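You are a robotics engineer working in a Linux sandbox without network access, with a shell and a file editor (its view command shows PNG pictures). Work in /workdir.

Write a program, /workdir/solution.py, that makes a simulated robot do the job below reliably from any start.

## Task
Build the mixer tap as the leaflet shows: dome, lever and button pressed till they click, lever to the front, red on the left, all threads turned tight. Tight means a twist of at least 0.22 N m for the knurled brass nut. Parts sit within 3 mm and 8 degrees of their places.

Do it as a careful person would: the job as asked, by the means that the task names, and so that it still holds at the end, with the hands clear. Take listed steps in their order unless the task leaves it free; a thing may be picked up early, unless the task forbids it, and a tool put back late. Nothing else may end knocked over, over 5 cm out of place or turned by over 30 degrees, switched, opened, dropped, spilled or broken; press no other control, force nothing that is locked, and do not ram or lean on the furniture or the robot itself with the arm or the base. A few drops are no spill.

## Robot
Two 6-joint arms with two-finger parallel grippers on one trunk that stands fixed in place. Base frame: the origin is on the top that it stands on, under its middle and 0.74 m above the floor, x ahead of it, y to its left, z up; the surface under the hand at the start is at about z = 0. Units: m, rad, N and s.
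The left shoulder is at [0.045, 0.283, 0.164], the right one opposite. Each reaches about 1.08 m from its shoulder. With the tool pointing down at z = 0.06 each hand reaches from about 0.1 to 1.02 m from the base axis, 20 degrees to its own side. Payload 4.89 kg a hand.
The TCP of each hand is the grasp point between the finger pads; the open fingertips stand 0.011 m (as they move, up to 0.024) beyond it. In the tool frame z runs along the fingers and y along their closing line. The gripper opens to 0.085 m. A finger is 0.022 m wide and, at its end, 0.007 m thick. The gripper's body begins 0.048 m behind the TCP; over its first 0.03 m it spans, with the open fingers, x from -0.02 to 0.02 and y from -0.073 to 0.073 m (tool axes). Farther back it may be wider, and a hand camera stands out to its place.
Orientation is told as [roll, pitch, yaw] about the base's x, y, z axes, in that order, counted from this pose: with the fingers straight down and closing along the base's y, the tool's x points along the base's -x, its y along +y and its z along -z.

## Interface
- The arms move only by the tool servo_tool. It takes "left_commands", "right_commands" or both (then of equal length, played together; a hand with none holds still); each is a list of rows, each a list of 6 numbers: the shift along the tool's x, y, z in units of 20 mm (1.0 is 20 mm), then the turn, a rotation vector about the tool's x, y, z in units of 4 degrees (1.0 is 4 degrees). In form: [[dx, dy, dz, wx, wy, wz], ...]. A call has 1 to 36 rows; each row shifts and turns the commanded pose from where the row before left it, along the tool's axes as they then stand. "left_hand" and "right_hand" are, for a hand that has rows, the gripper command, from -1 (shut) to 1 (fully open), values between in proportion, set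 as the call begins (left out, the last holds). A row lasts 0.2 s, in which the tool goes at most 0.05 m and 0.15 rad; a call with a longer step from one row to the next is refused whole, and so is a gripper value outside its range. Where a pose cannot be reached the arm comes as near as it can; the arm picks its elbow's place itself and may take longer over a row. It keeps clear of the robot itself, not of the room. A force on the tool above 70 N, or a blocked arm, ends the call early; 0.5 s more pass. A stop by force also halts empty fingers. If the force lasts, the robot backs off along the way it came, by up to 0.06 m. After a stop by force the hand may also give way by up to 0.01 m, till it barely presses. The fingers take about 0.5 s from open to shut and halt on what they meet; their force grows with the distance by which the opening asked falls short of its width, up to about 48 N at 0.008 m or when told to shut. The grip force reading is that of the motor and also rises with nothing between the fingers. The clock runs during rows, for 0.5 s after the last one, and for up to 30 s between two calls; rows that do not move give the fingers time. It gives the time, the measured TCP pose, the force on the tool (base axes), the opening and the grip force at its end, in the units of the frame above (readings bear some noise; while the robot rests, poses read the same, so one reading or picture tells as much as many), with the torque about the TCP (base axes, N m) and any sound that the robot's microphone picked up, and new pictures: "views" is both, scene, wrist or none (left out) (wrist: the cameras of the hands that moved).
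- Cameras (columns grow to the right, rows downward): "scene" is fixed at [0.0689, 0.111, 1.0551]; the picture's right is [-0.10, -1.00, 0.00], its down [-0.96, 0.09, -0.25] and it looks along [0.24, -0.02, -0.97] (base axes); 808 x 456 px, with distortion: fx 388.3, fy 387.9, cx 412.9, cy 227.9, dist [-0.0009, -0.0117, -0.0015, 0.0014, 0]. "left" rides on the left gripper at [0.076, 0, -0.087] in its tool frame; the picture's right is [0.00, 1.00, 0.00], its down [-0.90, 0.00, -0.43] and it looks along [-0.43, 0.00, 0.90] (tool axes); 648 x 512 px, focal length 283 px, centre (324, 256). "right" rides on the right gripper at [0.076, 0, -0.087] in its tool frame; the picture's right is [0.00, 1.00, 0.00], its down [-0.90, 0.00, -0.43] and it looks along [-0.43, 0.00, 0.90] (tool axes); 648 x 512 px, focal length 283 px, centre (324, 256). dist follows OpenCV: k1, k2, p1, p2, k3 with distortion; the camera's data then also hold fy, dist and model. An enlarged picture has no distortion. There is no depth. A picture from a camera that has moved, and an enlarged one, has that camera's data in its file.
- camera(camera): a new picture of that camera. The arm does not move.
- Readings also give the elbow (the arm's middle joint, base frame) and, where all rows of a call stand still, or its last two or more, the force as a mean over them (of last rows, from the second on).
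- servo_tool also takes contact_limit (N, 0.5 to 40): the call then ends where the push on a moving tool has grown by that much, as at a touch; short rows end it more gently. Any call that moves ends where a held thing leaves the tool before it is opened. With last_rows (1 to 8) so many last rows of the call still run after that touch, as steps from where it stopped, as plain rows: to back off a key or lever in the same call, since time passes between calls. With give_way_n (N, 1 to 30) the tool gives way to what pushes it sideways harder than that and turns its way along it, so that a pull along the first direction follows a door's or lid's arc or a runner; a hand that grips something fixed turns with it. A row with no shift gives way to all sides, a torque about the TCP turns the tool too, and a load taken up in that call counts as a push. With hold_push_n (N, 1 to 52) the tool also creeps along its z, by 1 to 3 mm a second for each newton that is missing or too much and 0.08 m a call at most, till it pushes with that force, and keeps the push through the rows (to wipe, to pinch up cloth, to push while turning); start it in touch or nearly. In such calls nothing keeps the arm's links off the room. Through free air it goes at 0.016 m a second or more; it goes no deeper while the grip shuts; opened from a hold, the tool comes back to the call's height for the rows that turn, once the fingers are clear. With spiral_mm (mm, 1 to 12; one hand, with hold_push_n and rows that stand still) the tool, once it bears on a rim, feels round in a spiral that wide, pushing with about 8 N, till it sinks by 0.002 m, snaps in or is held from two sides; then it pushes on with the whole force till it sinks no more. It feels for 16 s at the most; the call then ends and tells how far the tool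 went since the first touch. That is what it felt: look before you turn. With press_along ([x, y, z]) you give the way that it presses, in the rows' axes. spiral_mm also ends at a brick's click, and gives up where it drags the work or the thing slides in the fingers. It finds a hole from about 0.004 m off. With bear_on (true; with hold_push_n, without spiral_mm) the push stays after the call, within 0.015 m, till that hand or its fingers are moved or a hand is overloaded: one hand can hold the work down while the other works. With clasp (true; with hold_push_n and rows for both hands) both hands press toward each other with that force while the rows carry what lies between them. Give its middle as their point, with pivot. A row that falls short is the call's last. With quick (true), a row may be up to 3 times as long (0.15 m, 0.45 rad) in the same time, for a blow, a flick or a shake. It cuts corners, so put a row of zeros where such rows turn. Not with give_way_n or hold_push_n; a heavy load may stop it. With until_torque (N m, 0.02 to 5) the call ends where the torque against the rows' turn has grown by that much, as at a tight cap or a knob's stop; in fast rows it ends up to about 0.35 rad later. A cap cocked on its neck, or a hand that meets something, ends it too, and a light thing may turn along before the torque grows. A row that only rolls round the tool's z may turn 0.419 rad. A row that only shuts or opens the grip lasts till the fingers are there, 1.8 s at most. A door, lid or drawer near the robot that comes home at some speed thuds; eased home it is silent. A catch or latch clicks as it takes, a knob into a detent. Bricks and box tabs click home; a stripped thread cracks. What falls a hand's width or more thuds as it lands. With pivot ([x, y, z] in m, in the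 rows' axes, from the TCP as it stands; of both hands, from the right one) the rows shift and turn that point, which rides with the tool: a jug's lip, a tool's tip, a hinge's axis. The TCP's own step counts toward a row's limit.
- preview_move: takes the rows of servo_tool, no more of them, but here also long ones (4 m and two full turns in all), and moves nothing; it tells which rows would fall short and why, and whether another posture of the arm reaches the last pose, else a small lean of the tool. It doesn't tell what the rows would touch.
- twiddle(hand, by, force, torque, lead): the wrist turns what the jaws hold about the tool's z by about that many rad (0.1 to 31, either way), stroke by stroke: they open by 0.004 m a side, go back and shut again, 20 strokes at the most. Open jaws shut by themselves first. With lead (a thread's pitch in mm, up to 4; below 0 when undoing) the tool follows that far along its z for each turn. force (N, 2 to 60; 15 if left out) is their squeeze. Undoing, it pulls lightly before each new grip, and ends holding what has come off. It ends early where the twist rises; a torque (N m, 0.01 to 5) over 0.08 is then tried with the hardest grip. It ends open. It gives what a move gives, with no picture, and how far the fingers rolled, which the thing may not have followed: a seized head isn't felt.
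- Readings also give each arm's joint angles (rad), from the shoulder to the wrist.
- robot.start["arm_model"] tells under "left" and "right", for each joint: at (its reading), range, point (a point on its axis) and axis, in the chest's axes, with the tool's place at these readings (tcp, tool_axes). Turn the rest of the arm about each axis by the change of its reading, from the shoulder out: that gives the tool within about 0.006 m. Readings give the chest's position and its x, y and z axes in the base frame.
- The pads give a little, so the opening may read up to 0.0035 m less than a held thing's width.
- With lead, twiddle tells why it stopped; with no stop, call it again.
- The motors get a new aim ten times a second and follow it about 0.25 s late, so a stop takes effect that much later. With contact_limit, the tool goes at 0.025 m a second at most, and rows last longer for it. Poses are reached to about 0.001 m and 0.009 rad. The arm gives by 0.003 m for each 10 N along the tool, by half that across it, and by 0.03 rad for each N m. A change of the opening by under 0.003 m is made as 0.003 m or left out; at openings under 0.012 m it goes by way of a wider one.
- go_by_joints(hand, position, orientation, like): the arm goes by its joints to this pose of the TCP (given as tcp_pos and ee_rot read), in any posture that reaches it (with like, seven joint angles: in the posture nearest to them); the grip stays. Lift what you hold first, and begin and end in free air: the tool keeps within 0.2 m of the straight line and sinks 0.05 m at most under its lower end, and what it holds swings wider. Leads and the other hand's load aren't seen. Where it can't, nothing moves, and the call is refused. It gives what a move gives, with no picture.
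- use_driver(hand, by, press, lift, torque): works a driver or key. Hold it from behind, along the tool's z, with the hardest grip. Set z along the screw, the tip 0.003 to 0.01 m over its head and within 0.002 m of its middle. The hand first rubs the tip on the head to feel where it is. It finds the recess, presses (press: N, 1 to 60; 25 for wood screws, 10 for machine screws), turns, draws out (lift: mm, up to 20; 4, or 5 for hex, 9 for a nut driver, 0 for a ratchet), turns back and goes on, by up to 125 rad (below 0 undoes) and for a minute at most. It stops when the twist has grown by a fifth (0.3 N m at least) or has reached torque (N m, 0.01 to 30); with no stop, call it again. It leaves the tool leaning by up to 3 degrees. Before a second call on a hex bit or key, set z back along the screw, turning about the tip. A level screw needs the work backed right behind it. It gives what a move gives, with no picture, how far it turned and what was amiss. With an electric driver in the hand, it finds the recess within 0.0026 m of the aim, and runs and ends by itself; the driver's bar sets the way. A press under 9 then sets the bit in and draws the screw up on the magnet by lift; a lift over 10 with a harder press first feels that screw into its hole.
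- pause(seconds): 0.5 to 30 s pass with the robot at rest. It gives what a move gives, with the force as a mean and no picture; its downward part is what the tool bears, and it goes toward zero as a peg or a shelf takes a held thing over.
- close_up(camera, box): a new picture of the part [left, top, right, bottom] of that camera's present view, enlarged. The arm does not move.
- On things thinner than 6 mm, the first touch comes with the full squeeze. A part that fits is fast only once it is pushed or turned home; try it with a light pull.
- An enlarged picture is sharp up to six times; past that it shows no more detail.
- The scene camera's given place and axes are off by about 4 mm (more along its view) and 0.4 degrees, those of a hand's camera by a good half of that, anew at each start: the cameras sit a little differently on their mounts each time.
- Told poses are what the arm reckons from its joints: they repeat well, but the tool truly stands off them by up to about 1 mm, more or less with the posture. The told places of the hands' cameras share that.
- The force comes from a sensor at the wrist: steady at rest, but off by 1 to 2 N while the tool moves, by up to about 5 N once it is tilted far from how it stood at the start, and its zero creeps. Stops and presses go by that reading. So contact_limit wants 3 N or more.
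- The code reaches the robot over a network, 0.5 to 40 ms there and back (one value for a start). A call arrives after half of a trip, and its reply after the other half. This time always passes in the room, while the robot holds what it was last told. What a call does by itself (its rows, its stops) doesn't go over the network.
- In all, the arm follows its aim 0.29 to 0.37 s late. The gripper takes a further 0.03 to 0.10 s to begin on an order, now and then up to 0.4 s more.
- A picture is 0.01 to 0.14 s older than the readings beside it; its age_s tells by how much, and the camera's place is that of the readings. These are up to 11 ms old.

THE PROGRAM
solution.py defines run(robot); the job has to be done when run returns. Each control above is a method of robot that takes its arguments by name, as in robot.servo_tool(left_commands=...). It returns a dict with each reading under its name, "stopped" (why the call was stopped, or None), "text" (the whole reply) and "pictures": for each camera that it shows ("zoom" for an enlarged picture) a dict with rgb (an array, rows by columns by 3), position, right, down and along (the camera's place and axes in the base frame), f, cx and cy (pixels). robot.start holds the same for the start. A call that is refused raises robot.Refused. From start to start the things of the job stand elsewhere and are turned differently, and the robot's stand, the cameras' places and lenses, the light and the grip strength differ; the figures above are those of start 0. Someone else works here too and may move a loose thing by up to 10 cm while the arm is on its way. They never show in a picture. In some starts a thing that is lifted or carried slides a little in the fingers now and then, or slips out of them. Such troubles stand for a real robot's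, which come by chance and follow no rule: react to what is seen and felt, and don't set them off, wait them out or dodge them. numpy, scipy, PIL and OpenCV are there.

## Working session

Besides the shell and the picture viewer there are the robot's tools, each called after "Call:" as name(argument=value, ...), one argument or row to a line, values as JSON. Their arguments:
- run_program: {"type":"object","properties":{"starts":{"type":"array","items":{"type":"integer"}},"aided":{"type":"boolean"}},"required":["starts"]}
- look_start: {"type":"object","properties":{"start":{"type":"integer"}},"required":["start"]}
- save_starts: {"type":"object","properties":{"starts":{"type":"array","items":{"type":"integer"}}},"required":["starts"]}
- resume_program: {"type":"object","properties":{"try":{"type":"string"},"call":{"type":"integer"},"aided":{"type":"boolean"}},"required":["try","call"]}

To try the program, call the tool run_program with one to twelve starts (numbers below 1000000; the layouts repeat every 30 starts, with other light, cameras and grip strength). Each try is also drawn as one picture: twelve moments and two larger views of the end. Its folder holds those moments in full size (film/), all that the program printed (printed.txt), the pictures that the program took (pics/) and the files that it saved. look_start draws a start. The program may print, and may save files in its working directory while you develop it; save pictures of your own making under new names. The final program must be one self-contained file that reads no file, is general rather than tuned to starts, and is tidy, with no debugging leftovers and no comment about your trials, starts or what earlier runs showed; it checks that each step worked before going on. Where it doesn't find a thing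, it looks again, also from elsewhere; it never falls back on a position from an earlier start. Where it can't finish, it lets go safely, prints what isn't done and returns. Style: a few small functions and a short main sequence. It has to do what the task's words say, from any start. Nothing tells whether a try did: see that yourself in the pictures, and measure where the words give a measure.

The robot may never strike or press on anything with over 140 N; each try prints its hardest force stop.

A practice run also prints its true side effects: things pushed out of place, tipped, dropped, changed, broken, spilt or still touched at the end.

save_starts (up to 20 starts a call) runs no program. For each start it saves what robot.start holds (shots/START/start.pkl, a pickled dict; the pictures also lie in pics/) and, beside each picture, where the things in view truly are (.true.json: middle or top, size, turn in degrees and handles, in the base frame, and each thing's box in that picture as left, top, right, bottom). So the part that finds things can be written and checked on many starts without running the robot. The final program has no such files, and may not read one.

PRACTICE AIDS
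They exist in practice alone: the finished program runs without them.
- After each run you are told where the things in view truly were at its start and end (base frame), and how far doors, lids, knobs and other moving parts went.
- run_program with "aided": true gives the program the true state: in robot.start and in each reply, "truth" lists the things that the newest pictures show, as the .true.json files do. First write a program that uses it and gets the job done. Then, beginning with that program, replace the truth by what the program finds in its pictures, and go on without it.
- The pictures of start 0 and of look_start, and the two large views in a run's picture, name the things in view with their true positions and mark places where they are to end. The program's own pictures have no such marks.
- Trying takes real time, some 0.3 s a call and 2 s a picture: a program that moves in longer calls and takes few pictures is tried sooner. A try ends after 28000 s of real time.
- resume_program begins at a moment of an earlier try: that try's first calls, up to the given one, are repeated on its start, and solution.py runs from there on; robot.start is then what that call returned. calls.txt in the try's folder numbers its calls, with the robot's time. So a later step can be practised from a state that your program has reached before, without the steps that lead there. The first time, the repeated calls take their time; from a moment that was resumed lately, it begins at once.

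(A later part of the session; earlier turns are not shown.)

```bash
cd /workdir; for n in 6 11 2 0 8 10; do echo == $n; grep "DROP\|FIND\|identify\|search" runs/024_start$n/log.txt | grep -v "search cartridge.*tilt 0 [0-9]*s$" | sed 's/  */ /g; s/\[ /[/g' | cut -c1-200 | awk '/search/{s=$0; sub(/ mid.*tilt [0-9]+ 0\./," 0.",s); sub(/ TRUE.*/,"",s); print s; next}{print}' | head -44; done
```

```text
== 6
[76s c57] search spout 0.78/2 0.78/2 0.78/2 0.60/42 0.58/132 0.57/131 0.54/129
[76s c57] search button 0.14/866 0.03/240 0.00/793 0.00/524 0.00/855 0.00/536 0.00/524
[151s c87] DROP lower glide ring at [303.7 165.9 135.5]
[162s c107] search button 0.30/883 0.28/347 0.27/378 0.25/962 0.23/350 0.11/302 0.00/273
[162s c107] search lower glide ring 0.79/1 0.39/318 0.37/317 0.29/331 0.26/294 0.26/254 0.22/777
[187s c115] identify lower glide ring q=0.72 mid [292.8 203.1 26.6] yaw 1 tilt 22 TRUE [293. 203. 26.] yaw -7 tilt 21 [112, 115] 1s
[187s c115] FIND ok lower glide ring mid [292.8 203.1 26.6] yaw 1 tilt 22 true tilt 21
[246s c148] DROP spout at [334.5 -69. 227.9]
[258s c168] search button 0.38/154 0.27/297 0.10/694 0.02/763 -0.00/749 -0.03/190 -0.04/651
[258s c168] search spout 0.32/724 0.29/121 0.25/444 0.21/361 0.18/349 0.17/462 0.16/132
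[296s c174] identify spout q=0.14 mid [752.1 362.2 34. ] yaw -93 tilt 68 TRUE [222. -128. 41.] yaw 194 tilt 117 [171, 174] 12s
[323s c182] identify spout q=0.17 mid [278.6 -54.5 74.6] yaw 84 tilt 75 TRUE [222. -128. 41.] yaw 194 tilt 117 [179, 182] 13s
[349s c188] identify spout q=0.16 mid [500.2 -436. 48.1] yaw 41 tilt 155 TRUE [222. -128. 41.] yaw 194 tilt 117 [185, 188] 13s
[375s c194] identify spout q=0.16 mid [472.2 -386.8 41.4] yaw 18 tilt 11 TRUE [222. -128. 41.] yaw 194 tilt 117 [191, 194] 14s
[403s c200] identify spout q=0.10 mid [452.9 -365.8 37.2] yaw 42 tilt 145 TRUE [222. -128. 41.] yaw 194 tilt 117 [197, 200] 14s
[430s c206] identify spout q=0.14 mid [501.6 -442.6 47.6] yaw 37 tilt 158 TRUE [222. -128. 41.] yaw 194 tilt 117 [203, 206] 15s
[458s c212] identify spout q=0.12 mid [274.3 -7.3 76.9] yaw -29 tilt 156 TRUE [222. -128. 41.] yaw 194 tilt 117 [209, 212] 14s
[485s c218] identify spout q=0.20 mid [165.8 -117. 28.9] yaw 167 tilt 8 TRUE [222. -128. 41.] yaw 194 tilt 117 [215, 218] 14s
[517s c226] identify spout q=0.10 mid [526.3 419.3 26.8] yaw -102 tilt 96 TRUE [222. -128. 41.] yaw 194 tilt 117 [223, 226] 14s
[545s c232] identify spout q=0.02 mid [491.7 368.9 21.4] yaw 21 tilt 88 TRUE [222. -128. 41.] yaw 194 tilt 117 [229, 232] 14s
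[574s c240] identify spout q=0.19 mid [277.9 -64.7 92.6] yaw 33 tilt 26 TRUE [222. -128. 41.] yaw 194 tilt 117 [237, 240] 14s
[601s c246] identify spout q=0.13 mid [526.8 -455.7 51.9] yaw 43 tilt 153 TRUE [222. -128. 41.] yaw 194 tilt 117 [243, 246] 14s
[628s c252] identify spout q=0.10 mid [573.2 -454.8 37.8] yaw -115 tilt 119 TRUE [222. -128. 41.] yaw 194 tilt 117 [249, 252] 15s
[655s c258] identify spout q=0.12 mid [609.5 -533. 38.2] yaw -144 tilt 29 TRUE [222. -128. 41.] yaw 194 tilt 117 [255, 258] 15s
[686s c266] identify spout q=0.01 mid [376.1 152.8 73.7] yaw -94 tilt 147 TRUE [222. -128. 41.] yaw 194 tilt 117 [263, 266] 14s
[686s c266] FIND FAILED spout {'name': 'tap spout', 'centre': [0.222, -0.128, 0.041], 'size': [0.054, 0.186, 0.069], 'yaw': 104.0, 'tilt': 117, 'foot_top_z': [-0.007, 0.089]}
[715s c274] identify spout q=0.28 mid [214.4 -134.6 55.3] yaw 3 tilt 19 TRUE [222. -128. 41.] yaw 194 tilt 117 [271, 274] 13s
[752s c298] search button 0.22/300 0.16/864 0.13/622 0.03/216 0.02/548 0.00/759 0.00/852
[752s c298] search spout 0.35/12 0.23/120 0.19/413 0.18/136 0.16/365 0.14/617 0.14/648
[794s c306] identify spout q=0.70 mid [222.1 -129.5 40.8] yaw 4 tilt 117 TRUE [222. -128. 41.] yaw 194 tilt 117 [303, 306] 14s
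[794s c306] FIND ok spout mid [222.1 -129.5 40.8] yaw 4 tilt 117 true tilt 117
[888s c354] DROP upper glide ring at [352.8 -47.3 191.2]
[899s c374] search button 0.40/871 0.27/348 0.22/351 0.21/382 0.21/949 0.10/630 0.03/130
[899s c374] search upper glide ring 0.79/0 0.35/360 0.32/375 0.27/381 0.21/570 0.20/323 0.19/248
[926s c382] identify upper glide ring q=0.66 mid [355.9 33.9 54.8] yaw 0 tilt 0 TRUE [356. 34. 55.] yaw 135 tilt 180 [379, 382] 2s
[926s c382] FIND ok upper glide ring mid [355.9 33.9 54.8] yaw 0 tilt 0 true tilt 180
[1006s c412] DROP cartridge at [265.7 -19.5 216.6]
[1018s c432] search button 0.47/290 0.31/714 0.26/300 0.22/908 0.12/698 0.12/698 0.01/621
[1018s c432] search cartridge 0.82/1 0.41/21 0.22/493 0.20/28 0.16/211 0.06/343 0.05/493
[1051s c440] identify cartridge q=0.80 mid [286.6 22.5 70.4] yaw 149 tilt 90 TRUE [287. 22. 71.] yaw 59 tilt 90 [437, 440] 19s
[1051s c440] FIND ok cartridge mid [286.6 22.5 70.4] yaw 149 tilt 90 true tilt 90
[1171s c484] DROP nut at [352.8 -12.8 196.2]
[1182s c504] search button 0.25/158 0.12/866 0.12/623 0.01/239 0.00/758 0.00/757 0.00/852
[1182s c504] search nut 0.75/4 0.31/77 0.30/77 0.21/289 0.21/795 0.12/445 0.10/236
== 11
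[101s c67] DROP base ring at [424.2 -89.8 191.7]
[112s c87] search button 0.29/416 0.26/425 0.21/14 0.14/934 0.11/369 0.10/656 0.09/714
[112s c87] search base ring 0.72/117 0.65/12 0.62/43 0.45/83 0.37/534 0.33/143 0.26/466
[147s c95] identify base ring q=0.16 mid [463.5 23.3 45.3] yaw 89 tilt 98 TRUE [517. -82. 13.] yaw -36 tilt 16 [92, 95] 5s
[167s c103] identify base ring q=0.80 mid [517.3 -82.6 13.1] yaw 0 tilt 16 TRUE [517. -82. 13.] yaw -36 tilt 16 [100, 103] 5s
[167s c103] FIND ok base ring mid [517.3 -82.6 13.1] yaw 0 tilt 16 true tilt 16
[223s c135] DROP lower glide ring at [396.1 -69.6 184.2]
[234s c155] search button 0.70/1 0.41/315 0.31/390 0.27/407 0.15/333 0.13/324 0.04/190
[234s c155] search lower glide ring 0.81/3 0.28/81 0.28/89 0.27/89 0.13/91 0.13/90 0.10/84
[256s c161] identify lower glide ring q=0.79 mid [379.7 -2.9 55.6] yaw 0 tilt 0 TRUE [380. -3. 55.] yaw 0 tilt 0 [158, 161] 1s
[256s c161] FIND ok lower glide ring mid [379.7 -2.9 55.6] yaw 0 tilt 0 true tilt 0
[312s c194] DROP spout at [395.4 -87.9 213.5]
[324s c214] search spout 0.74/3 0.28/401 0.26/117 0.16/131 0.14/468 0.14/143 0.13/636
[358s c220] identify spout q=0.72 mid [312.6 -178.5 39.4] yaw 4 tilt 109 TRUE [312. -177. 39.] yaw 198 tilt 109 [217, 220] 14s
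[358s c220] FIND ok spout mid [312.6 -178.5 39.4] yaw 4 tilt 109 true tilt 109
[463s c268] DROP upper glide ring at [332.7 31.4 151.1]
[473s c288] search button 0.27/414 0.27/445 0.19/426 0.15/416 0.13/361 0.08/925 0.06/888
[473s c288] search upper glide ring 0.54/5 0.52/149 0.38/336 0.34/329 0.34/281 0.31/343 0.28/84
[499s c296] identify upper glide ring q=0.79 mid [292.7 100.4 33.5] yaw 8 tilt 40 TRUE [293. 100. 34.] yaw -7 tilt 40 [293, 296] 1s
[499s c296] FIND ok upper glide ring mid [292.7 100.4 33.5] yaw 8 tilt 40 true tilt 40
[569s c328] DROP cartridge at [221.9 -193.6 166.9]
[581s c348] search button 0.58/2 0.39/347 0.27/397 0.21/142 0.10/232 0.03/690 0.02/806
[581s c348] search cartridge 0.29/9 0.27/10 0.20/223 0.17/452 0.17/129 0.14/171 0.05/190
[614s c360] identify cartridge q=0.90 mid [126. -224.8 18.2] yaw 101 tilt 90 TRUE [126. -225. 18.] yaw 191 tilt 90 [353, 360] 19s
[614s c360] FIND ok cartridge mid [126. -224.8 18.2] yaw 101 tilt 90 true tilt 90
[718s c405] DROP nut at [356.1 -226.5 173.8]
[728s c425] search nut 0.86/3 0.86/3 0.36/213 0.28/208 0.27/726 0.23/789 0.20/314
[751s c433] identify nut q=0.81 mid [354. -227.8 26.7] yaw -0 tilt 9 TRUE [354. -228. 26.] yaw 3 tilt 9 [430, 433] 5s
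[751s c433] FIND ok nut mid [354. -227.8 26.7] yaw -0 tilt 9 true tilt 9
[900s c472] DROP dome at [415.4 -60.9 196.5]
[909s c492] search button 0.29/428 0.24/422 0.21/13 0.14/245 0.13/404 0.12/368 0.10/932
[909s c492] search dome 0.75/1 0.49/263 0.44/450 0.40/451 0.37/97 0.25/194 0.23/78
[938s c500] identify dome q=0.72 mid [425.9 -120.8 66.4] yaw -0 tilt 0 TRUE [426. -120. 66.] yaw 2 tilt 0 [497, 500] 5s
[938s c500] FIND ok dome mid [425.9 -120.8 66.4] yaw -0 tilt 0 true tilt 0
[1012s c541] DROP lever at [439.6 -327.7 125.9]
[1024s c561] search button 0.74/5 0.34/309 0.25/356 0.23/334 0.15/409 0.13/419 0.11/235
[1024s c561] search lever 0.77/3 0.51/222 0.43/16 0.42/18 0.27/167 0.27/172 0.22/74
[1058s c569] identify lever q=0.74 mid [399.1 -315.8 28. ] yaw -6 tilt 27 TRUE [399. -315. 28.] yaw -13 tilt 28 [566, 569] 10s
[1058s c569] FIND ok lever mid [399.1 -315.8 28. ] yaw -6 tilt 27 true tilt 28
[1139s c632] search button 0.48/3 0.48/6 0.30/8 0.14/912 0.08/509 0.08/189 0.06/747
[1165s c641] identify button q=0.73 mid [255.2 -325. 29. ] yaw 11 tilt 1 TRUE [255. -325. 29.] yaw 0 tilt 0 [637, 641] 13s
[1165s c641] FIND ok button mid [255.2 -325. 29. ] yaw 11 tilt 1 true tilt 0
== 2
[104s c67] DROP base ring at [417.5 15.9 188.6]
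[114s c87] search base ring 0.81/2 0.69/274 0.62/570 0.43/107 0.37/604 0.34/395 0.32/178
[136s c95] identify base ring q=0.76 mid [349.8 160.8 19.9] yaw -0 tilt 0 TRUE [350. 161. 20.] yaw -33 tilt 0 [92, 95] 4s
[136s c95] FIND ok base ring mid [349.8 160.8 19.9] yaw -0 tilt 0 true tilt 0
[174s c125] search base ring 0.81/5 0.71/5 0.34/311 0.31/205 0.22/159 0.21/96 0.15/171
[197s c133] identify base ring q=0.70 mid [350.9 158.4 20.1] yaw -0 tilt 0 TRUE [351. 158. 20.] yaw -34 tilt 0 [130, 133] 4s
[197s c133] FIND ok base ring mid [350.9 158.4 20.1] yaw -0 tilt 0 true tilt 0
[256s c163] DROP lower glide ring at [380.3 97.8 165.8]
[266s c183] search lower glide ring 0.88/4 0.25/15 0.22/92 0.22/226 0.20/144 0.19/207 0.15/284
[286s c191] identify lower glide ring q=0.77 mid [344.7 128.3 23.6] yaw -1 tilt 14 TRUE [345. 128. 24.] yaw 108 tilt 166 [188, 191] 1s
[286s c191] FIND ok lower glide ring mid [344.7 128.3 23.6] yaw -1 tilt 14 true tilt 166
[345s c222] DROP spout at [439.6 153.9 157.9]
[357s c242] search spout 0.70/4 0.70/4 0.58/3 0.55/132 0.54/132 0.53/111 0.52/45
[395s c250] identify spout q=0.67 mid [373.7 197.3 46.5] yaw -8 tilt 23 TRUE [373. 197. 47.] yaw -9 tilt 23 [247, 250] 15s
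[395s c250] FIND ok spout mid [373.7 197.3 46.5] yaw -8 tilt 23 true tilt 23
[467s c283] DROP upper glide ring at [376.1 51.9 178.1]
[479s c303] search upper glide ring 0.59/2 0.15/9 0.13/54 0.12/559 0.08/435 0.04/75 0.00/493
[499s c311] identify upper glide ring q=0.76 mid [339.7 117.3 36.5] yaw 0 tilt 48 TRUE [340. 117. 36.] yaw -1 tilt 48 [308, 311] 1s
[499s c311] FIND ok upper glide ring mid [339.7 117.3 36.5] yaw 0 tilt 48 true tilt 48
[766s c424] search dome 0.77/5 0.76/6 0.68/5 0.58/549 0.43/110 0.33/178 0.18/235
[788s c432] identify dome q=0.76 mid [442.1 -120.6 32.4] yaw 0 tilt 9 TRUE [442. -120. 32.] yaw -6 tilt 9 [429, 432] 5s
[788s c432] FIND ok dome mid [442.1 -120.6 32.4] yaw 0 tilt 9 true tilt 9
[854s c473] DROP lever at [437. -206.5 132.2]
[863s c493] search lever 0.76/3 0.49/9 0.46/9 0.32/649 0.25/293 0.17/244 0.15/169
[892s c501] identify lever q=0.76 mid [392.3 -239.6 27.6] yaw 2 tilt 22 TRUE [391. -239. 28.] yaw 2 tilt 22 [498, 501] 10s
[892s c501] FIND ok lever mid [392.3 -239.6 27.6] yaw 2 tilt 22 true tilt 22
== 0
[74s c57] search spout 0.67/1 0.67/1 0.66/7 0.64/8 0.56/108 0.53/36 0.53/24
[127s c87] search base ring 0.63/645 0.56/345 0.53/684 0.52/273 0.44/164 0.34/103 0.33/8
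[180s c95] identify base ring q=0.29 mid [468.4 -63.8 32.9] yaw -93 tilt 119 TRUE [205. 154. 26.] yaw 0 tilt 0 [92, 95] 4s
[221s c103] identify base ring q=0.33 mid [474. 146.4 20.8] yaw -93 tilt 119 TRUE [205. 154. 26.] yaw 0 tilt 0 [100, 103] 5s
[239s c109] identify base ring q=0.16 mid [261.3 21.2 56.9] yaw -91 tilt 84 TRUE [205. 154. 26.] yaw 0 tilt 0 [106, 109] 4s
[256s c115] identify base ring q=0.26 mid [250.5 64.8 43.7] yaw 92 tilt 94 TRUE [205. 154. 26.] yaw 0 tilt 0 [112, 115] 4s
[273s c121] identify base ring q=0.81 mid [204.8 154.3 26.3] yaw 0 tilt 0 TRUE [205. 154. 26.] yaw 0 tilt 0 [118, 121] 4s
[273s c121] FIND ok base ring mid [204.8 154.3 26.3] yaw 0 tilt 0 true tilt 0
[395s c194] DROP upper glide ring at [365.2 -10.1 181.5]
[408s c214] search upper glide ring 0.65/6 0.19/62 0.15/494 0.14/256 0.07/292 0.05/499 0.03/48
[428s c222] identify upper glide ring q=0.81 mid [452.4 9.9 12.2] yaw 0 tilt 22 TRUE [452. 10. 12.] yaw 37 tilt 22 [219, 222] 2s
[428s c222] FIND ok upper glide ring mid [452.4 9.9 12.2] yaw 0 tilt 22 true tilt 22
[487s c246] FIND FAILED cartridge {'name': 'tap cartridge', 'centre': [0.156, 0.076, 0.046], 'size': [0.035, 0.038, 0.062], 'yaw': 63.0, 'tilt': 0, 'foot_top_z': [0.015, 0.077]}
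[487s c246] FIND FAILED cartridge {'name': 'tap cartridge', 'centre': [0.156, 0.076, 0.046], 'size': [0.035, 0.038, 0.062], 'yaw': 63.0, 'tilt': 0, 'foot_top_z': [0.015, 0.077]}
[487s c246] FIND FAILED cartridge {'name': 'tap cartridge', 'centre': [0.156, 0.076, 0.046], 'size': [0.035, 0.038, 0.062], 'yaw': 63.0, 'tilt': 0, 'foot_top_z': [0.015, 0.077]}
[487s c246] FIND FAILED cartridge {'name': 'tap cartridge', 'centre': [0.156, 0.076, 0.046], 'size': [0.035, 0.038, 0.062], 'yaw': 63.0, 'tilt': 0, 'foot_top_z': [0.015, 0.077]}
[487s c246] FIND FAILED cartridge {'name': 'tap cartridge', 'centre': [0.156, 0.076, 0.046], 'size': [0.035, 0.038, 0.062], 'yaw': 63.0, 'tilt': 0, 'foot_top_z': [0.015, 0.077]}
[487s c246] FIND FAILED cartridge {'name': 'tap cartridge', 'centre': [0.156, 0.076, 0.046], 'size': [0.035, 0.038, 0.062], 'yaw': 63.0, 'tilt': 0, 'foot_top_z': [0.015, 0.077]}
[487s c246] FIND FAILED cartridge {'name': 'tap cartridge', 'centre': [0.156, 0.076, 0.046], 'size': [0.035, 0.038, 0.062], 'yaw': 63.0, 'tilt': 0, 'foot_top_z': [0.015, 0.077]}
[487s c246] FIND FAILED cartridge {'name': 'tap cartridge', 'centre': [0.156, 0.076, 0.046], 'size': [0.035, 0.038, 0.062], 'yaw': 63.0, 'tilt': 0, 'foot_top_z': [0.015, 0.077]}
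[487s c246] FIND FAILED cartridge {'name': 'tap cartridge', 'centre': [0.156, 0.076, 0.046], 'size': [0.035, 0.038, 0.062], 'yaw': 63.0, 'tilt': 0, 'foot_top_z': [0.015, 0.077]}
[487s c246] FIND FAILED cartridge {'name': 'tap cartridge', 'centre': [0.156, 0.076, 0.046], 'size': [0.035, 0.038, 0.062], 'yaw': 63.0, 'tilt': 0, 'foot_top_z': [0.015, 0.077]}
[487s c246] FIND FAILED cartridge {'name': 'tap cartridge', 'centre': [0.156, 0.076, 0.046], 'size': [0.035, 0.038, 0.062], 'yaw': 63.0, 'tilt': 0, 'foot_top_z': [0.015, 0.077]}
[487s c246] FIND FAILED cartridge {'name': 'tap cartridge', 'centre': [0.156, 0.076, 0.046], 'size': [0.035, 0.038, 0.062], 'yaw': 63.0, 'tilt': 0, 'foot_top_z': [0.015, 0.077]}
[487s c246] FIND FAILED cartridge {'name': 'tap cartridge', 'centre': [0.156, 0.076, 0.046], 'size': [0.035, 0.038, 0.062], 'yaw': 63.0, 'tilt': 0, 'foot_top_z': [0.015, 0.077]}
[487s c246] FIND FAILED cartridge {'name': 'tap cartridge', 'centre': [0.156, 0.076, 0.046], 'size': [0.035, 0.038, 0.062], 'yaw': 63.0, 'tilt': 0, 'foot_top_z': [0.015, 0.077]}
[487s c246] FIND FAILED cartridge {'name': 'tap cartridge', 'centre': [0.156, 0.076, 0.046], 'size': [0.035, 0.038, 0.062], 'yaw': 63.0, 'tilt': 0, 'foot_top_z': [0.015, 0.077]}
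[487s c246] FIND FAILED cartridge {'name': 'tap cartridge', 'centre': [0.156, 0.076, 0.046], 'size': [0.035, 0.038, 0.062], 'yaw': 63.0, 'tilt': 0, 'foot_top_z': [0.015, 0.077]}
[487s c246] FIND FAILED cartridge {'name': 'tap cartridge', 'centre': [0.156, 0.076, 0.046], 'size': [0.035, 0.038, 0.062], 'yaw': 63.0, 'tilt': 0, 'foot_top_z': [0.015, 0.077]}
[487s c246] FIND FAILED cartridge {'name': 'tap cartridge', 'centre': [0.156, 0.076, 0.046], 'size': [0.035, 0.038, 0.062], 'yaw': 63.0, 'tilt': 0, 'foot_top_z': [0.015, 0.077]}
[487s c246] FIND FAILED cartridge {'name': 'tap cartridge', 'centre': [0.156, 0.076, 0.046], 'size': [0.035, 0.038, 0.062], 'yaw': 63.0, 'tilt': 0, 'foot_top_z': [0.015, 0.077]}
[487s c246] FIND FAILED cartridge {'name': 'tap cartridge', 'centre': [0.156, 0.076, 0.046], 'size': [0.035, 0.038, 0.062], 'yaw': 63.0, 'tilt': 0, 'foot_top_z': [0.015, 0.077]}
[487s c246] FIND FAILED cartridge {'name': 'tap cartridge', 'centre': [0.156, 0.076, 0.046], 'size': [0.035, 0.038, 0.062], 'yaw': 63.0, 'tilt': 0, 'foot_top_z': [0.015, 0.077]}
[487s c246] FIND FAILED cartridge {'name': 'tap cartridge', 'centre': [0.156, 0.076, 0.046], 'size': [0.035, 0.038, 0.062], 'yaw': 63.0, 'tilt': 0, 'foot_top_z': [0.015, 0.077]}
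[487s c246] FIND FAILED cartridge {'name': 'tap cartridge', 'centre': [0.156, 0.076, 0.046], 'size': [0.035, 0.038, 0.062], 'yaw': 63.0, 'tilt': 0, 'foot_top_z': [0.015, 0.077]}
[487s c246] FIND FAILED cartridge {'name': 'tap cartridge', 'centre': [0.156, 0.076, 0.046], 'size': [0.035, 0.038, 0.062], 'yaw': 63.0, 'tilt': 0, 'foot_top_z': [0.015, 0.077]}
[487s c246] FIND FAILED cartridge {'name': 'tap cartridge', 'centre': [0.156, 0.076, 0.046], 'size': [0.035, 0.038, 0.062], 'yaw': 63.0, 'tilt': 0, 'foot_top_z': [0.015, 0.077]}
[487s c246] FIND FAILED cartridge {'name': 'tap cartridge', 'centre': [0.156, 0.076, 0.046], 'size': [0.035, 0.038, 0.062], 'yaw': 63.0, 'tilt': 0, 'foot_top_z': [0.015, 0.077]}
[487s c246] FIND FAILED cartridge {'name': 'tap cartridge', 'centre': [0.156, 0.076, 0.046], 'size': [0.035, 0.038, 0.062], 'yaw': 63.0, 'tilt': 0, 'foot_top_z': [0.015, 0.077]}
[487s c246] FIND FAILED cartridge {'name': 'tap cartridge', 'centre': [0.156, 0.076, 0.046], 'size': [0.035, 0.038, 0.062], 'yaw': 63.0, 'tilt': 0, 'foot_top_z': [0.015, 0.077]}
[487s c246] FIND FAILED cartridge {'name': 'tap cartridge', 'centre': [0.156, 0.076, 0.046], 'size': [0.035, 0.038, 0.062], 'yaw': 63.0, 'tilt': 0, 'foot_top_z': [0.015, 0.077]}
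== 8
[111s c69] DROP base ring at [163.9 98.9 118.5]
[122s c89] search button 0.36/863 0.24/344 0.23/315 0.13/413 0.13/387 0.04/570 0.02/318
[122s c89] search base ring 0.64/3 0.64/3 0.62/686 0.61/303 0.61/584 0.60/654 0.41/455
[154s c96] identify base ring q=0.71 mid [155.2 104.5 26.7] yaw 0 tilt 0 TRUE [155. 105. 26.] yaw 4 tilt 0 [92, 96] 5s
[154s c96] FIND ok base ring mid [155.2 104.5 26.7] yaw 0 tilt 0 true tilt 0
[210s c126] DROP lower glide ring at [289.3 11.2 178.7]
[222s c146] search button 0.41/400 0.10/330 0.10/760 0.09/727 0.00/550 0.00/505 -0.04/709
[222s c146] search lower glide ring 0.91/1 0.28/136 0.20/274 0.16/157 0.16/90 0.15/90 0.12/215
[251s c154] identify lower glide ring q=0.81 mid [271.9 86.4 17.2] yaw 0 tilt 0 TRUE [272. 86. 17.] yaw 3 tilt 0 [151, 154] 1s
[251s c154] FIND ok lower glide ring mid [271.9 86.4 17.2] yaw 0 tilt 0 true tilt 0
[306s c185] DROP spout at [286.2 -70.1 228.1]
[318s c205] search button 0.62/1 0.23/795 0.18/975 0.11/621 0.09/762 0.00/768 0.00/508
[318s c205] search spout 0.74/2 0.74/2 0.68/77 0.66/88 0.62/74 0.62/74 0.61/103
[363s c213] identify spout q=0.75 mid [200.7 65.2 38.3] yaw 29 tilt 19 TRUE [200. 65. 39.] yaw 26 tilt 19 [210, 213] 14s
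[363s c213] FIND ok spout mid [200.7 65.2 38.3] yaw 29 tilt 19 true tilt 19
[490s c262] FIND FAILED cartridge {'name': 'tap cartridge', 'centre': [0.095, -0.162, 0.046], 'size': [0.035, 0.038, 0.062], 'yaw': 113.0, 'tilt': 0, 'foot_top_z': [0.015, 0.077]}
[490s c262] FIND FAILED cartridge {'name': 'tap cartridge', 'centre': [0.095, -0.162, 0.046], 'size': [0.035, 0.038, 0.062], 'yaw': 113.0, 'tilt': 0, 'foot_top_z': [0.015, 0.077]}
[490s c262] FIND FAILED cartridge {'name': 'tap cartridge', 'centre': [0.095, -0.162, 0.046], 'size': [0.035, 0.038, 0.062], 'yaw': 113.0, 'tilt': 0, 'foot_top_z': [0.015, 0.077]}
[490s c262] FIND FAILED cartridge {'name': 'tap cartridge', 'centre': [0.095, -0.162, 0.046], 'size': [0.035, 0.038, 0.062], 'yaw': 113.0, 'tilt': 0, 'foot_top_z': [0.015, 0.077]}
[490s c262] FIND FAILED cartridge {'name': 'tap cartridge', 'centre': [0.095, -0.162, 0.046], 'size': [0.035, 0.038, 0.062], 'yaw': 113.0, 'tilt': 0, 'foot_top_z': [0.015, 0.077]}
[490s c262] FIND FAILED cartridge {'name': 'tap cartridge', 'centre': [0.095, -0.162, 0.046], 'size': [0.035, 0.038, 0.062], 'yaw': 113.0, 'tilt': 0, 'foot_top_z': [0.015, 0.077]}
[490s c262] FIND FAILED cartridge {'name': 'tap cartridge', 'centre': [0.095, -0.162, 0.046], 'size': [0.035, 0.038, 0.062], 'yaw': 113.0, 'tilt': 0, 'foot_top_z': [0.015, 0.077]}
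[490s c262] FIND FAILED cartridge {'name': 'tap cartridge', 'centre': [0.095, -0.162, 0.046], 'size': [0.035, 0.038, 0.062], 'yaw': 113.0, 'tilt': 0, 'foot_top_z': [0.015, 0.077]}
[490s c262] FIND FAILED cartridge {'name': 'tap cartridge', 'centre': [0.095, -0.162, 0.046], 'size': [0.035, 0.038, 0.062], 'yaw': 113.0, 'tilt': 0, 'foot_top_z': [0.015, 0.077]}
[490s c262] FIND FAILED cartridge {'name': 'tap cartridge', 'centre': [0.095, -0.162, 0.046], 'size': [0.035, 0.038, 0.062], 'yaw': 113.0, 'tilt': 0, 'foot_top_z': [0.015, 0.077]}
[490s c262] FIND FAILED cartridge {'name': 'tap cartridge', 'centre': [0.095, -0.162, 0.046], 'size': [0.035, 0.038, 0.062], 'yaw': 113.0, 'tilt': 0, 'foot_top_z': [0.015, 0.077]}
[490s c262] FIND FAILED cartridge {'name': 'tap cartridge', 'centre': [0.095, -0.162, 0.046], 'size': [0.035, 0.038, 0.062], 'yaw': 113.0, 'tilt': 0, 'foot_top_z': [0.015, 0.077]}
[490s c262] FIND FAILED cartridge {'name': 'tap cartridge', 'centre': [0.095, -0.162, 0.046], 'size': [0.035, 0.038, 0.062], 'yaw': 113.0, 'tilt': 0, 'foot_top_z': [0.015, 0.077]}
[490s c262] FIND FAILED cartridge {'name': 'tap cartridge', 'centre': [0.095, -0.162, 0.046], 'size': [0.035, 0.038, 0.062], 'yaw': 113.0, 'tilt': 0, 'foot_top_z': [0.015, 0.077]}
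[490s c262] FIND FAILED cartridge {'name': 'tap cartridge', 'centre': [0.095, -0.162, 0.046], 'size': [0.035, 0.038, 0.062], 'yaw': 113.0, 'tilt': 0, 'foot_top_z': [0.015, 0.077]}
[490s c262] FIND FAILED cartridge {'name': 'tap cartridge', 'centre': [0.095, -0.162, 0.046], 'size': [0.035, 0.038, 0.062], 'yaw': 113.0, 'tilt': 0, 'foot_top_z': [0.015, 0.077]}
[490s c262] FIND FAILED cartridge {'name': 'tap cartridge', 'centre': [0.095, -0.162, 0.046], 'size': [0.035, 0.038, 0.062], 'yaw': 113.0, 'tilt': 0, 'foot_top_z': [0.015, 0.077]}
[490s c262] FIND FAILED cartridge {'name': 'tap cartridge', 'centre': [0.095, -0.162, 0.046], 'size': [0.035, 0.038, 0.062], 'yaw': 113.0, 'tilt': 0, 'foot_top_z': [0.015, 0.077]}
[490s c262] FIND FAILED cartridge {'name': 'tap cartridge', 'centre': [0.095, -0.162, 0.046], 'size': [0.035, 0.038, 0.062], 'yaw': 113.0, 'tilt': 0, 'foot_top_z': [0.015, 0.077]}
[490s c262] FIND FAILED cartridge {'name': 'tap cartridge', 'centre': [0.095, -0.162, 0.046], 'size': [0.035, 0.038, 0.062], 'yaw': 113.0, 'tilt': 0, 'foot_top_z': [0.015, 0.077]}
[490s c262] FIND FAILED cartridge {'name': 'tap cartridge', 'centre': [0.095, -0.162, 0.046], 'size': [0.035, 0.038, 0.062], 'yaw': 113.0, 'tilt': 0, 'foot_top_z': [0.015, 0.077]}
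[490s c262] FIND FAILED cartridge {'name': 'tap cartridge', 'centre': [0.095, -0.162, 0.046], 'size': [0.035, 0.038, 0.062], 'yaw': 113.0, 'tilt': 0, 'foot_top_z': [0.015, 0.077]}
[490s c262] FIND FAILED cartridge {'name': 'tap cartridge', 'centre': [0.095, -0.162, 0.046], 'size': [0.035, 0.038, 0.062], 'yaw': 113.0, 'tilt': 0, 'foot_top_z': [0.015, 0.077]}
[490s c262] FIND FAILED cartridge {'name': 'tap cartridge', 'centre': [0.095, -0.162, 0.046], 'size': [0.035, 0.038, 0.062], 'yaw': 113.0, 'tilt': 0, 'foot_top_z': [0.015, 0.077]}
[490s c262] FIND FAILED cartridge {'name': 'tap cartridge', 'centre': [0.095, -0.162, 0.046], 'size': [0.035, 0.038, 0.062], 'yaw': 113.0, 'tilt': 0, 'foot_top_z': [0.015, 0.077]}
[490s c262] FIND FAILED cartridge {'name': 'tap cartridge', 'centre': [0.095, -0.162, 0.046], 'size': [0.035, 0.038, 0.062], 'yaw': 113.0, 'tilt': 0, 'foot_top_z': [0.015, 0.077]}
[490s c262] FIND FAILED cartridge {'name': 'tap cartridge', 'centre': [0.095, -0.162, 0.046], 'size': [0.035, 0.038, 0.062], 'yaw': 113.0, 'tilt': 0, 'foot_top_z': [0.015, 0.077]}
[490s c262] FIND FAILED cartridge {'name': 'tap cartridge', 'centre': [0.095, -0.162, 0.046], 'size': [0.035, 0.038, 0.062], 'yaw': 113.0, 'tilt': 0, 'foot_top_z': [0.015, 0.077]}
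[490s c262] FIND FAILED cartridge {'name': 'tap cartridge', 'centre': [0.095, -0.162, 0.046], 'size': [0.035, 0.038, 0.062], 'yaw': 113.0, 'tilt': 0, 'foot_top_z': [0.015, 0.077]}
== 10
[74s c57] search cartridge 0.72/4 0.34/424 0.24/36 0.17/285 0.13/351 0.12/291 0.04/202
[109s c85] search base ring 0.79/496 0.73/312 0.71/2 0.71/2 0.70/681 0.66/656 0.63/380
[129s c91] identify base ring q=0.24 mid [507.8 -241. 23.2] yaw 95 tilt 63 TRUE [205. 155. 26.] yaw 0 tilt 0 [88, 91] 4s
[148s c99] identify base ring q=0.24 mid [512.9 50.9 20.7] yaw 74 tilt 60 TRUE [205. 155. 26.] yaw 0 tilt 0 [96, 99] 5s
[165s c105] identify base ring q=0.80 mid [204.8 154.8 25.9] yaw 0 tilt 0 TRUE [205. 155. 26.] yaw 0 tilt 0 [102, 105] 5s
[165s c105] FIND ok base ring mid [204.8 154.8 25.9] yaw 0 tilt 0 true tilt 0
[269s c168] DROP spout at [344.7 11.5 214.3]
[282s c188] search spout 0.75/0 0.75/0 0.73/3 0.63/55 0.58/88 0.58/110 0.55/50
[318s c196] identify spout q=0.74 mid [292.9 72.3 68.3] yaw 1 tilt 24 TRUE [293. 72. 69.] yaw 1 tilt 23 [193, 196] 13s
[318s c196] FIND ok spout mid [292.9 72.3 68.3] yaw 1 tilt 24 true tilt 23
[366s c231] search spout 0.77/4 0.43/694 0.26/162 0.15/141 0.14/392 0.13/120 0.13/127
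[400s c237] identify spout q=0.66 mid [214.5 -58.7 39. ] yaw -21 tilt 96 TRUE [214. -58. 40.] yaw 211 tilt 97 [234, 237] 14s
[400s c237] FIND ok spout mid [214.5 -58.7 39. ] yaw -21 tilt 96 true tilt 97
[492s c287] DROP upper glide ring at [227.3 228.5 128.7]
[503s c307] search upper glide ring 0.70/1 0.39/352 0.27/319 0.27/267 0.26/83 0.21/21 0.20/163
[524s c319] identify upper glide ring q=0.79 mid [209.8 256.7 26.4] yaw 2 tilt 21 TRUE [210. 257. 27.] yaw -5 tilt 21 [312, 319] 2s
[524s c319] FIND ok upper glide ring mid [209.8 256.7 26.4] yaw 2 tilt 21 true tilt 21
[575s c362] search cartridge 0.83/4 0.73/3 0.73/4 0.21/37 0.19/294 0.18/338 0.16/371
[598s c368] identify cartridge q=0.81 mid [477.1 -6.4 15.9] yaw 90 tilt 90 TRUE [477. -4. 17.] yaw 180 tilt 90 [365, 368] 18s
[598s c368] FIND ok cartridge mid [477.1 -6.4 15.9] yaw 90 tilt 90 true tilt 90
[637s c391] search cartridge 0.89/3 0.66/4 0.30/294 0.24/34 0.17/230 0.13/336 0.13/290
[663s c399] identify cartridge q=0.81 mid [477.2 -6.4 15.9] yaw 92 tilt 90 TRUE [477. -4. 17.] yaw 180 tilt 90 [396, 399] 19s
[663s c399] FIND ok cartridge mid [477.2 -6.4 15.9] yaw 92 tilt 90 true tilt 90
[701s c422] search cartridge 0.99/5 0.79/4 0.38/20 0.20/489 0.16/47 0.15/479 0.14/180
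[726s c430] identify cartridge q=0.80 mid [477.2 -6.2 15.9] yaw 92 tilt 90 TRUE [477. -4. 17.] yaw 180 tilt 90 [427, 430] 18s
[726s c430] FIND ok cartridge mid [477.2 -6.2 15.9] yaw 92 tilt 90 true tilt 90
[779s c455] search cartridge 0.98/4 0.71/7 0.70/7 0.31/37 0.20/298 0.17/356 0.17/211
[804s c463] identify cartridge q=0.79 mid [477.2 -6.4 16. ] yaw 90 tilt 90 TRUE [477. -4. 17.] yaw 180 tilt 90 [460, 463] 19s
[804s c463] FIND ok cartridge mid [477.2 -6.4 16. ] yaw 90 tilt 90 true tilt 90
[843s c486] search cartridge 0.94/3 0.70/4 0.51/28 0.25/36 0.21/295 0.18/352 0.16/291
[869s c494] identify cartridge q=0.82 mid [477.1 -6.2 15.9] yaw 91 tilt 90 TRUE [477. -4. 17.] yaw 180 tilt 90 [491, 494] 19s
[869s c494] FIND ok cartridge mid [477.1 -6.2 15.9] yaw 91 tilt 90 true tilt 90
[909s c517] search cartridge 0.98/3 0.76/4 0.75/4 0.75/4 0.20/492 0.19/39 0.08/288
[934s c525] identify cartridge q=0.75 mid [476.9 -6.3 16.4] yaw 88 tilt 90 TRUE [477. -4. 17.] yaw 180 tilt 90 [522, 525] 19s
[934s c525] FIND ok cartridge mid [476.9 -6.3 16.4] yaw 88 tilt 90 true tilt 90
[975s c548] search cartridge mid [477.3 -6.4 14.6] yaw 104 tilt 88 1.00/3 0.76/4 0.57/27 0.26/222 0.22/357 0.20/294 0.17/35
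[1001s c556] identify cartridge q=0.82 mid [477.2 -6.4 15.9] yaw 92 tilt 90 TRUE [477. -4. 17.] yaw 180 tilt 90 [553, 556] 19s
[1001s c556] FIND ok cartridge mid [477.2 -6.4 15.9] yaw 92 tilt 90 true tilt 90
[1042s c579] search cartridge 0.90/3 0.67/3 0.29/293 0.26/416 0.23/35 0.17/209 0.14/290
[1067s c587] identify cartridge q=0.83 mid [477.2 -6.3 15.8] yaw 91 tilt 90 TRUE [477. -4. 17.] yaw 180 tilt 90 [584, 587] 18s
[1067s c587] FIND ok cartridge mid [477.2 -6.3 15.8] yaw 91 tilt 90 true tilt 90
[1133s c610] DROP cartridge at [334.8 62.9 312.7]
[1147s c630] search cartridge 0.52/3 0.52/3 0.36/23 0.20/49 0.18/365 0.18/365 0.16/171
[1172s c638] identify cartridge q=0.93 mid [335.2 81.4 69.8] yaw 1 tilt 109 TRUE [335. 81. 70.] yaw 210 tilt 109 [635, 638] 16s
```

```bash
cd /workdir; for n in 0 8; do grep -A7 "pick_up cartridge" runs/024_start$n/log.txt | cut -c1-330 | head -9; done;  grep -A4 "pick_up button" runs/024_start11/log.txt | cut -c1-330 | head -7
```

```text
[457s c242] pick_up cartridge
[481s c244] take left cartridge  
[481s c245]   fit cartridge q=0.93  d=[-0.86  0.45  0.09] dr=[ -1.49   0.79 168.08] mid [156.23  76.06  46.36] yaw 153.0 tilt 0.2 TRUE [156.  76.  46.] yaw 153 tilt 0 pics [245]
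[487s c246]     servo_tool {} [157.1  76.7 126.6] F [0.4, -0.1, 0.9] w 20.6 ['left hand out of reach, approached as far as the arm can: row 24 (row 24: joint 6 at its end (1 is at the shoulder); short by 0.002 m and 0.052 rad)']
[487s c246]   TROUBLE in take the left arm did not get there (None)
[487s c246]   TROUBLE in pick_up the left arm did not get there (None)
[487s c246] find cartridge
[487s c246] survey
[446s c256] pick_up cartridge
[483s c260] take right cartridge  
[483s c261]   fit cartridge q=0.95  d=[-0.1  -0.06 -0.39] dr=[   0.05   -0.62 -175.3 ] mid [  95.62 -162.57   46.27] yaw -157.4 tilt 0.1 TRUE [  95. -162.   46.] yaw 203 tilt 0 pics [261]
[490s c262]     servo_tool {} [  95.2 -165.8  127.3] F [-0.8, -0.5, 0.2] w 20.8 ['right hand out of reach, approached as far as the arm can: row 25 (row 25: joint 6 at its end (1 is at the shoulder); short by 0.002 m and 0.105 rad)']
[490s c262]   TROUBLE in take the right arm did not get there (None)
[490s c262]   TROUBLE in pick_up the right arm did not get there (None)
[490s c262] find cartridge
[490s c262] survey
[1114s c603] pick_up button
[1114s c604]     preview_move {} ["right hand would fall short: row 15 (row 15: the arm would meet the robot's body; short by 0.003 m and 0.0 rad; another posture of the arm reaches the last pose)"]
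[1121s c606] take right button  
[1121s c607]   fit button q=0.67  d=[-0.61 -2.18 -3.04] dr=[ 8.59 -4.21  0.03] mid [ 254.99 -326.19   30.18] yaw 6.8 tilt 11.0 TRUE [ 255. -325.   29.] yaw 0 tilt 0 pics [607]
[1124s c609]     servo_tool {'contact_limit': 8} [ 253.1 -327.2   76.4] F [-1.5, 0.8, 1.5] w 30.5 ["right hand out of reach, approached as far as the arm can: row 4 (row 4: the arm would meet the robot's body; short by 0.004 m and 0.0 rad)"]
--
[1165s c641] pick_up button
```

```bash
cd /workdir; for n in 0 10 2; do echo == $n; grep -B5 "TROUBLE.*slipped" runs/024_start$n/log.txt | grep -v "DROP\|^--\|TROUBLE in put_on" | grep -B4 "left the tool\|TROUBLE in pick_up\|hand_over" | sed 's/  */ /g' | cut -c1-230; done; grep -A22 "DROP dome" runs/024_start10/log.txt | sed 's/  */ /g' | cut -c1-230 | tail -19
```

```text
== 0
[107s c60] fit base ring q=0.85 d=[0.17 0.18 0.77] dr=[-0.16 -0.03 0. ] mid [204.84 154.64 26.73] yaw 0.1 tilt 0.2 TRUE [205. 155. 26.] yaw 0 tilt 0 pics [60]
[110s c62] servo_tool {'contact_limit': 8} [205.3 154.4 40. ] F [0.2, 0.6, 0.6] w 70.3 []
[112s c63] -> held [ 0.61 -0.19 18.27] r[ 0.09 0.33 -44.99] w 56.0 lean 0
[114s c64] put_on left
[115s c66] servo_tool {} [208. 151.9 115.8] F [-0.3, 0.3, 0.2] w 0.0 ['stopped in row 3 (left hand): the held thing left the tool; the commanded pose is now the measured one']
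== 10
[91s c59] take left base ring 
[91s c60] fit base ring q=0.87 d=[-0.18 0.08 0.44] dr=[-0.01 -0.03 -0. ] mid [204.89 154.86 26.48] yaw 0.0 tilt 0.0 TRUE [205. 155. 26.] yaw 0 tilt 0 pics [60]
[94s c62] servo_tool {'contact_limit': 8} [204.2 154.6 38.8] F [0.5, 0.0, -0.1] w 70.3 []
[96s c63] -> held [-0.69 0.42 17.42] r[ 0.12 -0.02 -15.3 ] w 56.0 lean 0
[97s c64] servo_tool {} [204. 154.8 74.2] F [0.3, -0.7, 0.1] w 11.9 ['stopped in row 4 (left hand): the held thing left the tool; the commanded pose is now the measured one']
[98s c65] TROUBLE in pick_up it slipped out of the fingers
--
[347s c204] put_on left
[350s c208] fit spout q=0.46 INHAND d=[ 0.81 -1.15 2.42] dr=[-0.18 0.91 1.16] at [ 0.99 -1.18 56.14] pics [207, 208]
[350s c208] fit spout q=0.81 INHAND d=[0.03 1.65 4.8 ] dr=[ 0.22 -2.22 0.6 ] at [ 0.22 1.62 58.53] pics [207, 208]
[350s c209] fit COLUMN q=0.79 d=[-0.18 0.32 0.04] dr=[ 0.06 0.03 -0. ] at [334.86 19.92 0.08] pics [209]
[352s c210] servo_tool {} [335.7 19.9 206.9] F [0.0, -0.6, 0.1] w 0.0 ['stopped in row 4 (left hand): the held thing left the tool; the commanded pose is now the measured one']
== 2
[150s c98] fit base ring q=0.90 d=[0.12 0.25 0.27] dr=[0.13 0.1 0. ] mid [349.96 161.06 20.19] yaw 0.0 tilt 0.2 TRUE [350. 161. 20.] yaw -33 tilt 0 pics [98]
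[154s c100] servo_tool {'contact_limit': 8} [349.6 157.2 36.4] F [0.4, 0.3, 0.4] w 70.5 []
[156s c101] -> held [-0.64 0.31 21.65] r[ 9.35 -9.24 -89.58] w 57.9 lean 12
[157s c102] put_on left
[159s c104] servo_tool {} [353.4 134.1 141.6] F [-0.2, 1.1, -0.2] w 0.0 ['stopped in row 5 (left hand): the held thing left the tool; the commanded pose is now the measured one']
--
[745s c397] fit dome q=0.85 d=[-0.17 -0.32 0.51] dr=[-0.27 0.1 0. ] mid [ 444.99 -130.41 32.03] yaw 0.0 tilt 0.3 TRUE [ 445. -130. 32.] yaw 0 tilt 0 pics [397]
[749s c399] servo_tool {'contact_limit': 8} [ 445.2 -130.1 40.4] F [1.6, -0.5, -1.0] w 70.8 []
[751s c400] -> held [ 0.3 0.04 21.27] r[-0.02 0.11 45.03] w 56.7 lean 0
[752s c401] put_on right
[754s c403] servo_tool {} [ 442.9 -115.3 168.5] F [1.5, -0.8, -1.2] w 0.0 ['stopped in row 6 (right hand): the held thing left the tool; the commanded pose is now the measured one']
[1544s c798] fit lever q=0.77 d=[-0.51 -0.56 -0.9 ] dr=[-1.21 0.21 0.33] mid [ 354.08 -235.63 36.77] yaw 0.3 tilt 1.2 TRUE [ 354. -235. 38.] yaw 0 tilt 0 pics ['top781', 'top792']
[1544s c798] fit button q=0.86 d=[-0.78 0.06 0.34] dr=[ 0.16 -0.16 0.02] mid [ 204.3 -225.19 29.38] yaw 0.0 tilt 0.2 TRUE [ 205. -225. 29.] yaw 0 tilt 0 pics ['top781', 'top792']
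[1544s c798] search dome mid [491.6 -13.3 23.4] yaw -1 tilt 21 0.54/7 0.49/312 0.39/195 0.34/657 0.18/151 0.16/351 0.15/151 TRUE [496. -14. 29.] yaw 33 tilt 44 4s
[1565s c806] identify dome q=0.80 mid [495.7 -14.2 29.4] yaw -79 tilt 44 TRUE [496. -14. 29.] yaw 33 tilt 44 [803, 806] 5s
[1565s c806] FIND ok dome mid [495.7 -14.2 29.4] yaw -79 tilt 44 true tilt 44
[1565s c806] pick_up dome
[1576s c808] take right dome 
[1576s c809] fit dome q=0.85 d=[-0.43 -0.02 0.02] dr=[-0.09 -0.03 0. ] mid [495.3 -14.23 29.44] yaw -79.0 tilt 44.3 TRUE [496. -14. 29.] yaw 33 tilt 44 pics [809]
[1580s c811] servo_tool {'contact_limit': 8} [496.6 -14.7 39.2] F [-0.4, 0.6, 1.6] w 69.3 []
[1582s c812] -> held [-4.67 0.06 20.07] r[-23.35 -30.53 72.51] w 56.7 lean 9
[1583s c813] put_on right
[1587s c816] fit dome q=0.77 INHAND d=[ 0.13 -0.08 0. ] dr=[-0.69 -0.07 0. ] at [-4.54 -0.02 20.07] pics [816]
[1587s c816] fit dome q=0.77 INHAND d=[ 0.13 -0.09 0. ] dr=[-0.7 -0.08 -0. ] at [-4.54 -0.03 20.07] pics [816]
[1587s c817] fit nut q=0.74 d=[-0.38 -0.83 -0.63] dr=[0.14 0.23 0.07] mid [335. 18.85 124.42] yaw -89.6 tilt 0.3 TRUE [335. 19. 125.] yaw 89 tilt 0 pics [817]
[1591s c818] servo_tool {} [349.5 31.6 163.3] F [5.8, 19.6, 5.7] w 62.3 ['stopped in row 5 (right hand): the held thing left the tool; the commanded pose is now the measured one']
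[1591s c819] TROUBLE in put_on the right arm did not get there (stopped in row 5 (right hand): the held thing left the tool; the commanded pose is now the measured one)
[1591s c819] put_on right
[1593s c822] fit dome q=0.25 INHAND d=[-2.32 0.41 -2.73] dr=[ 1.71 -2.2 0. ] at [-6.86 0.38 17.34] pics [822]
[1593s c822] fit dome q=0.40 INHAND d=[-0.05 -0.36 -8.35] dr=[ 4.23 -3.65 -0. ] at [-4.59 -0.38 11.72] pics [822]
```

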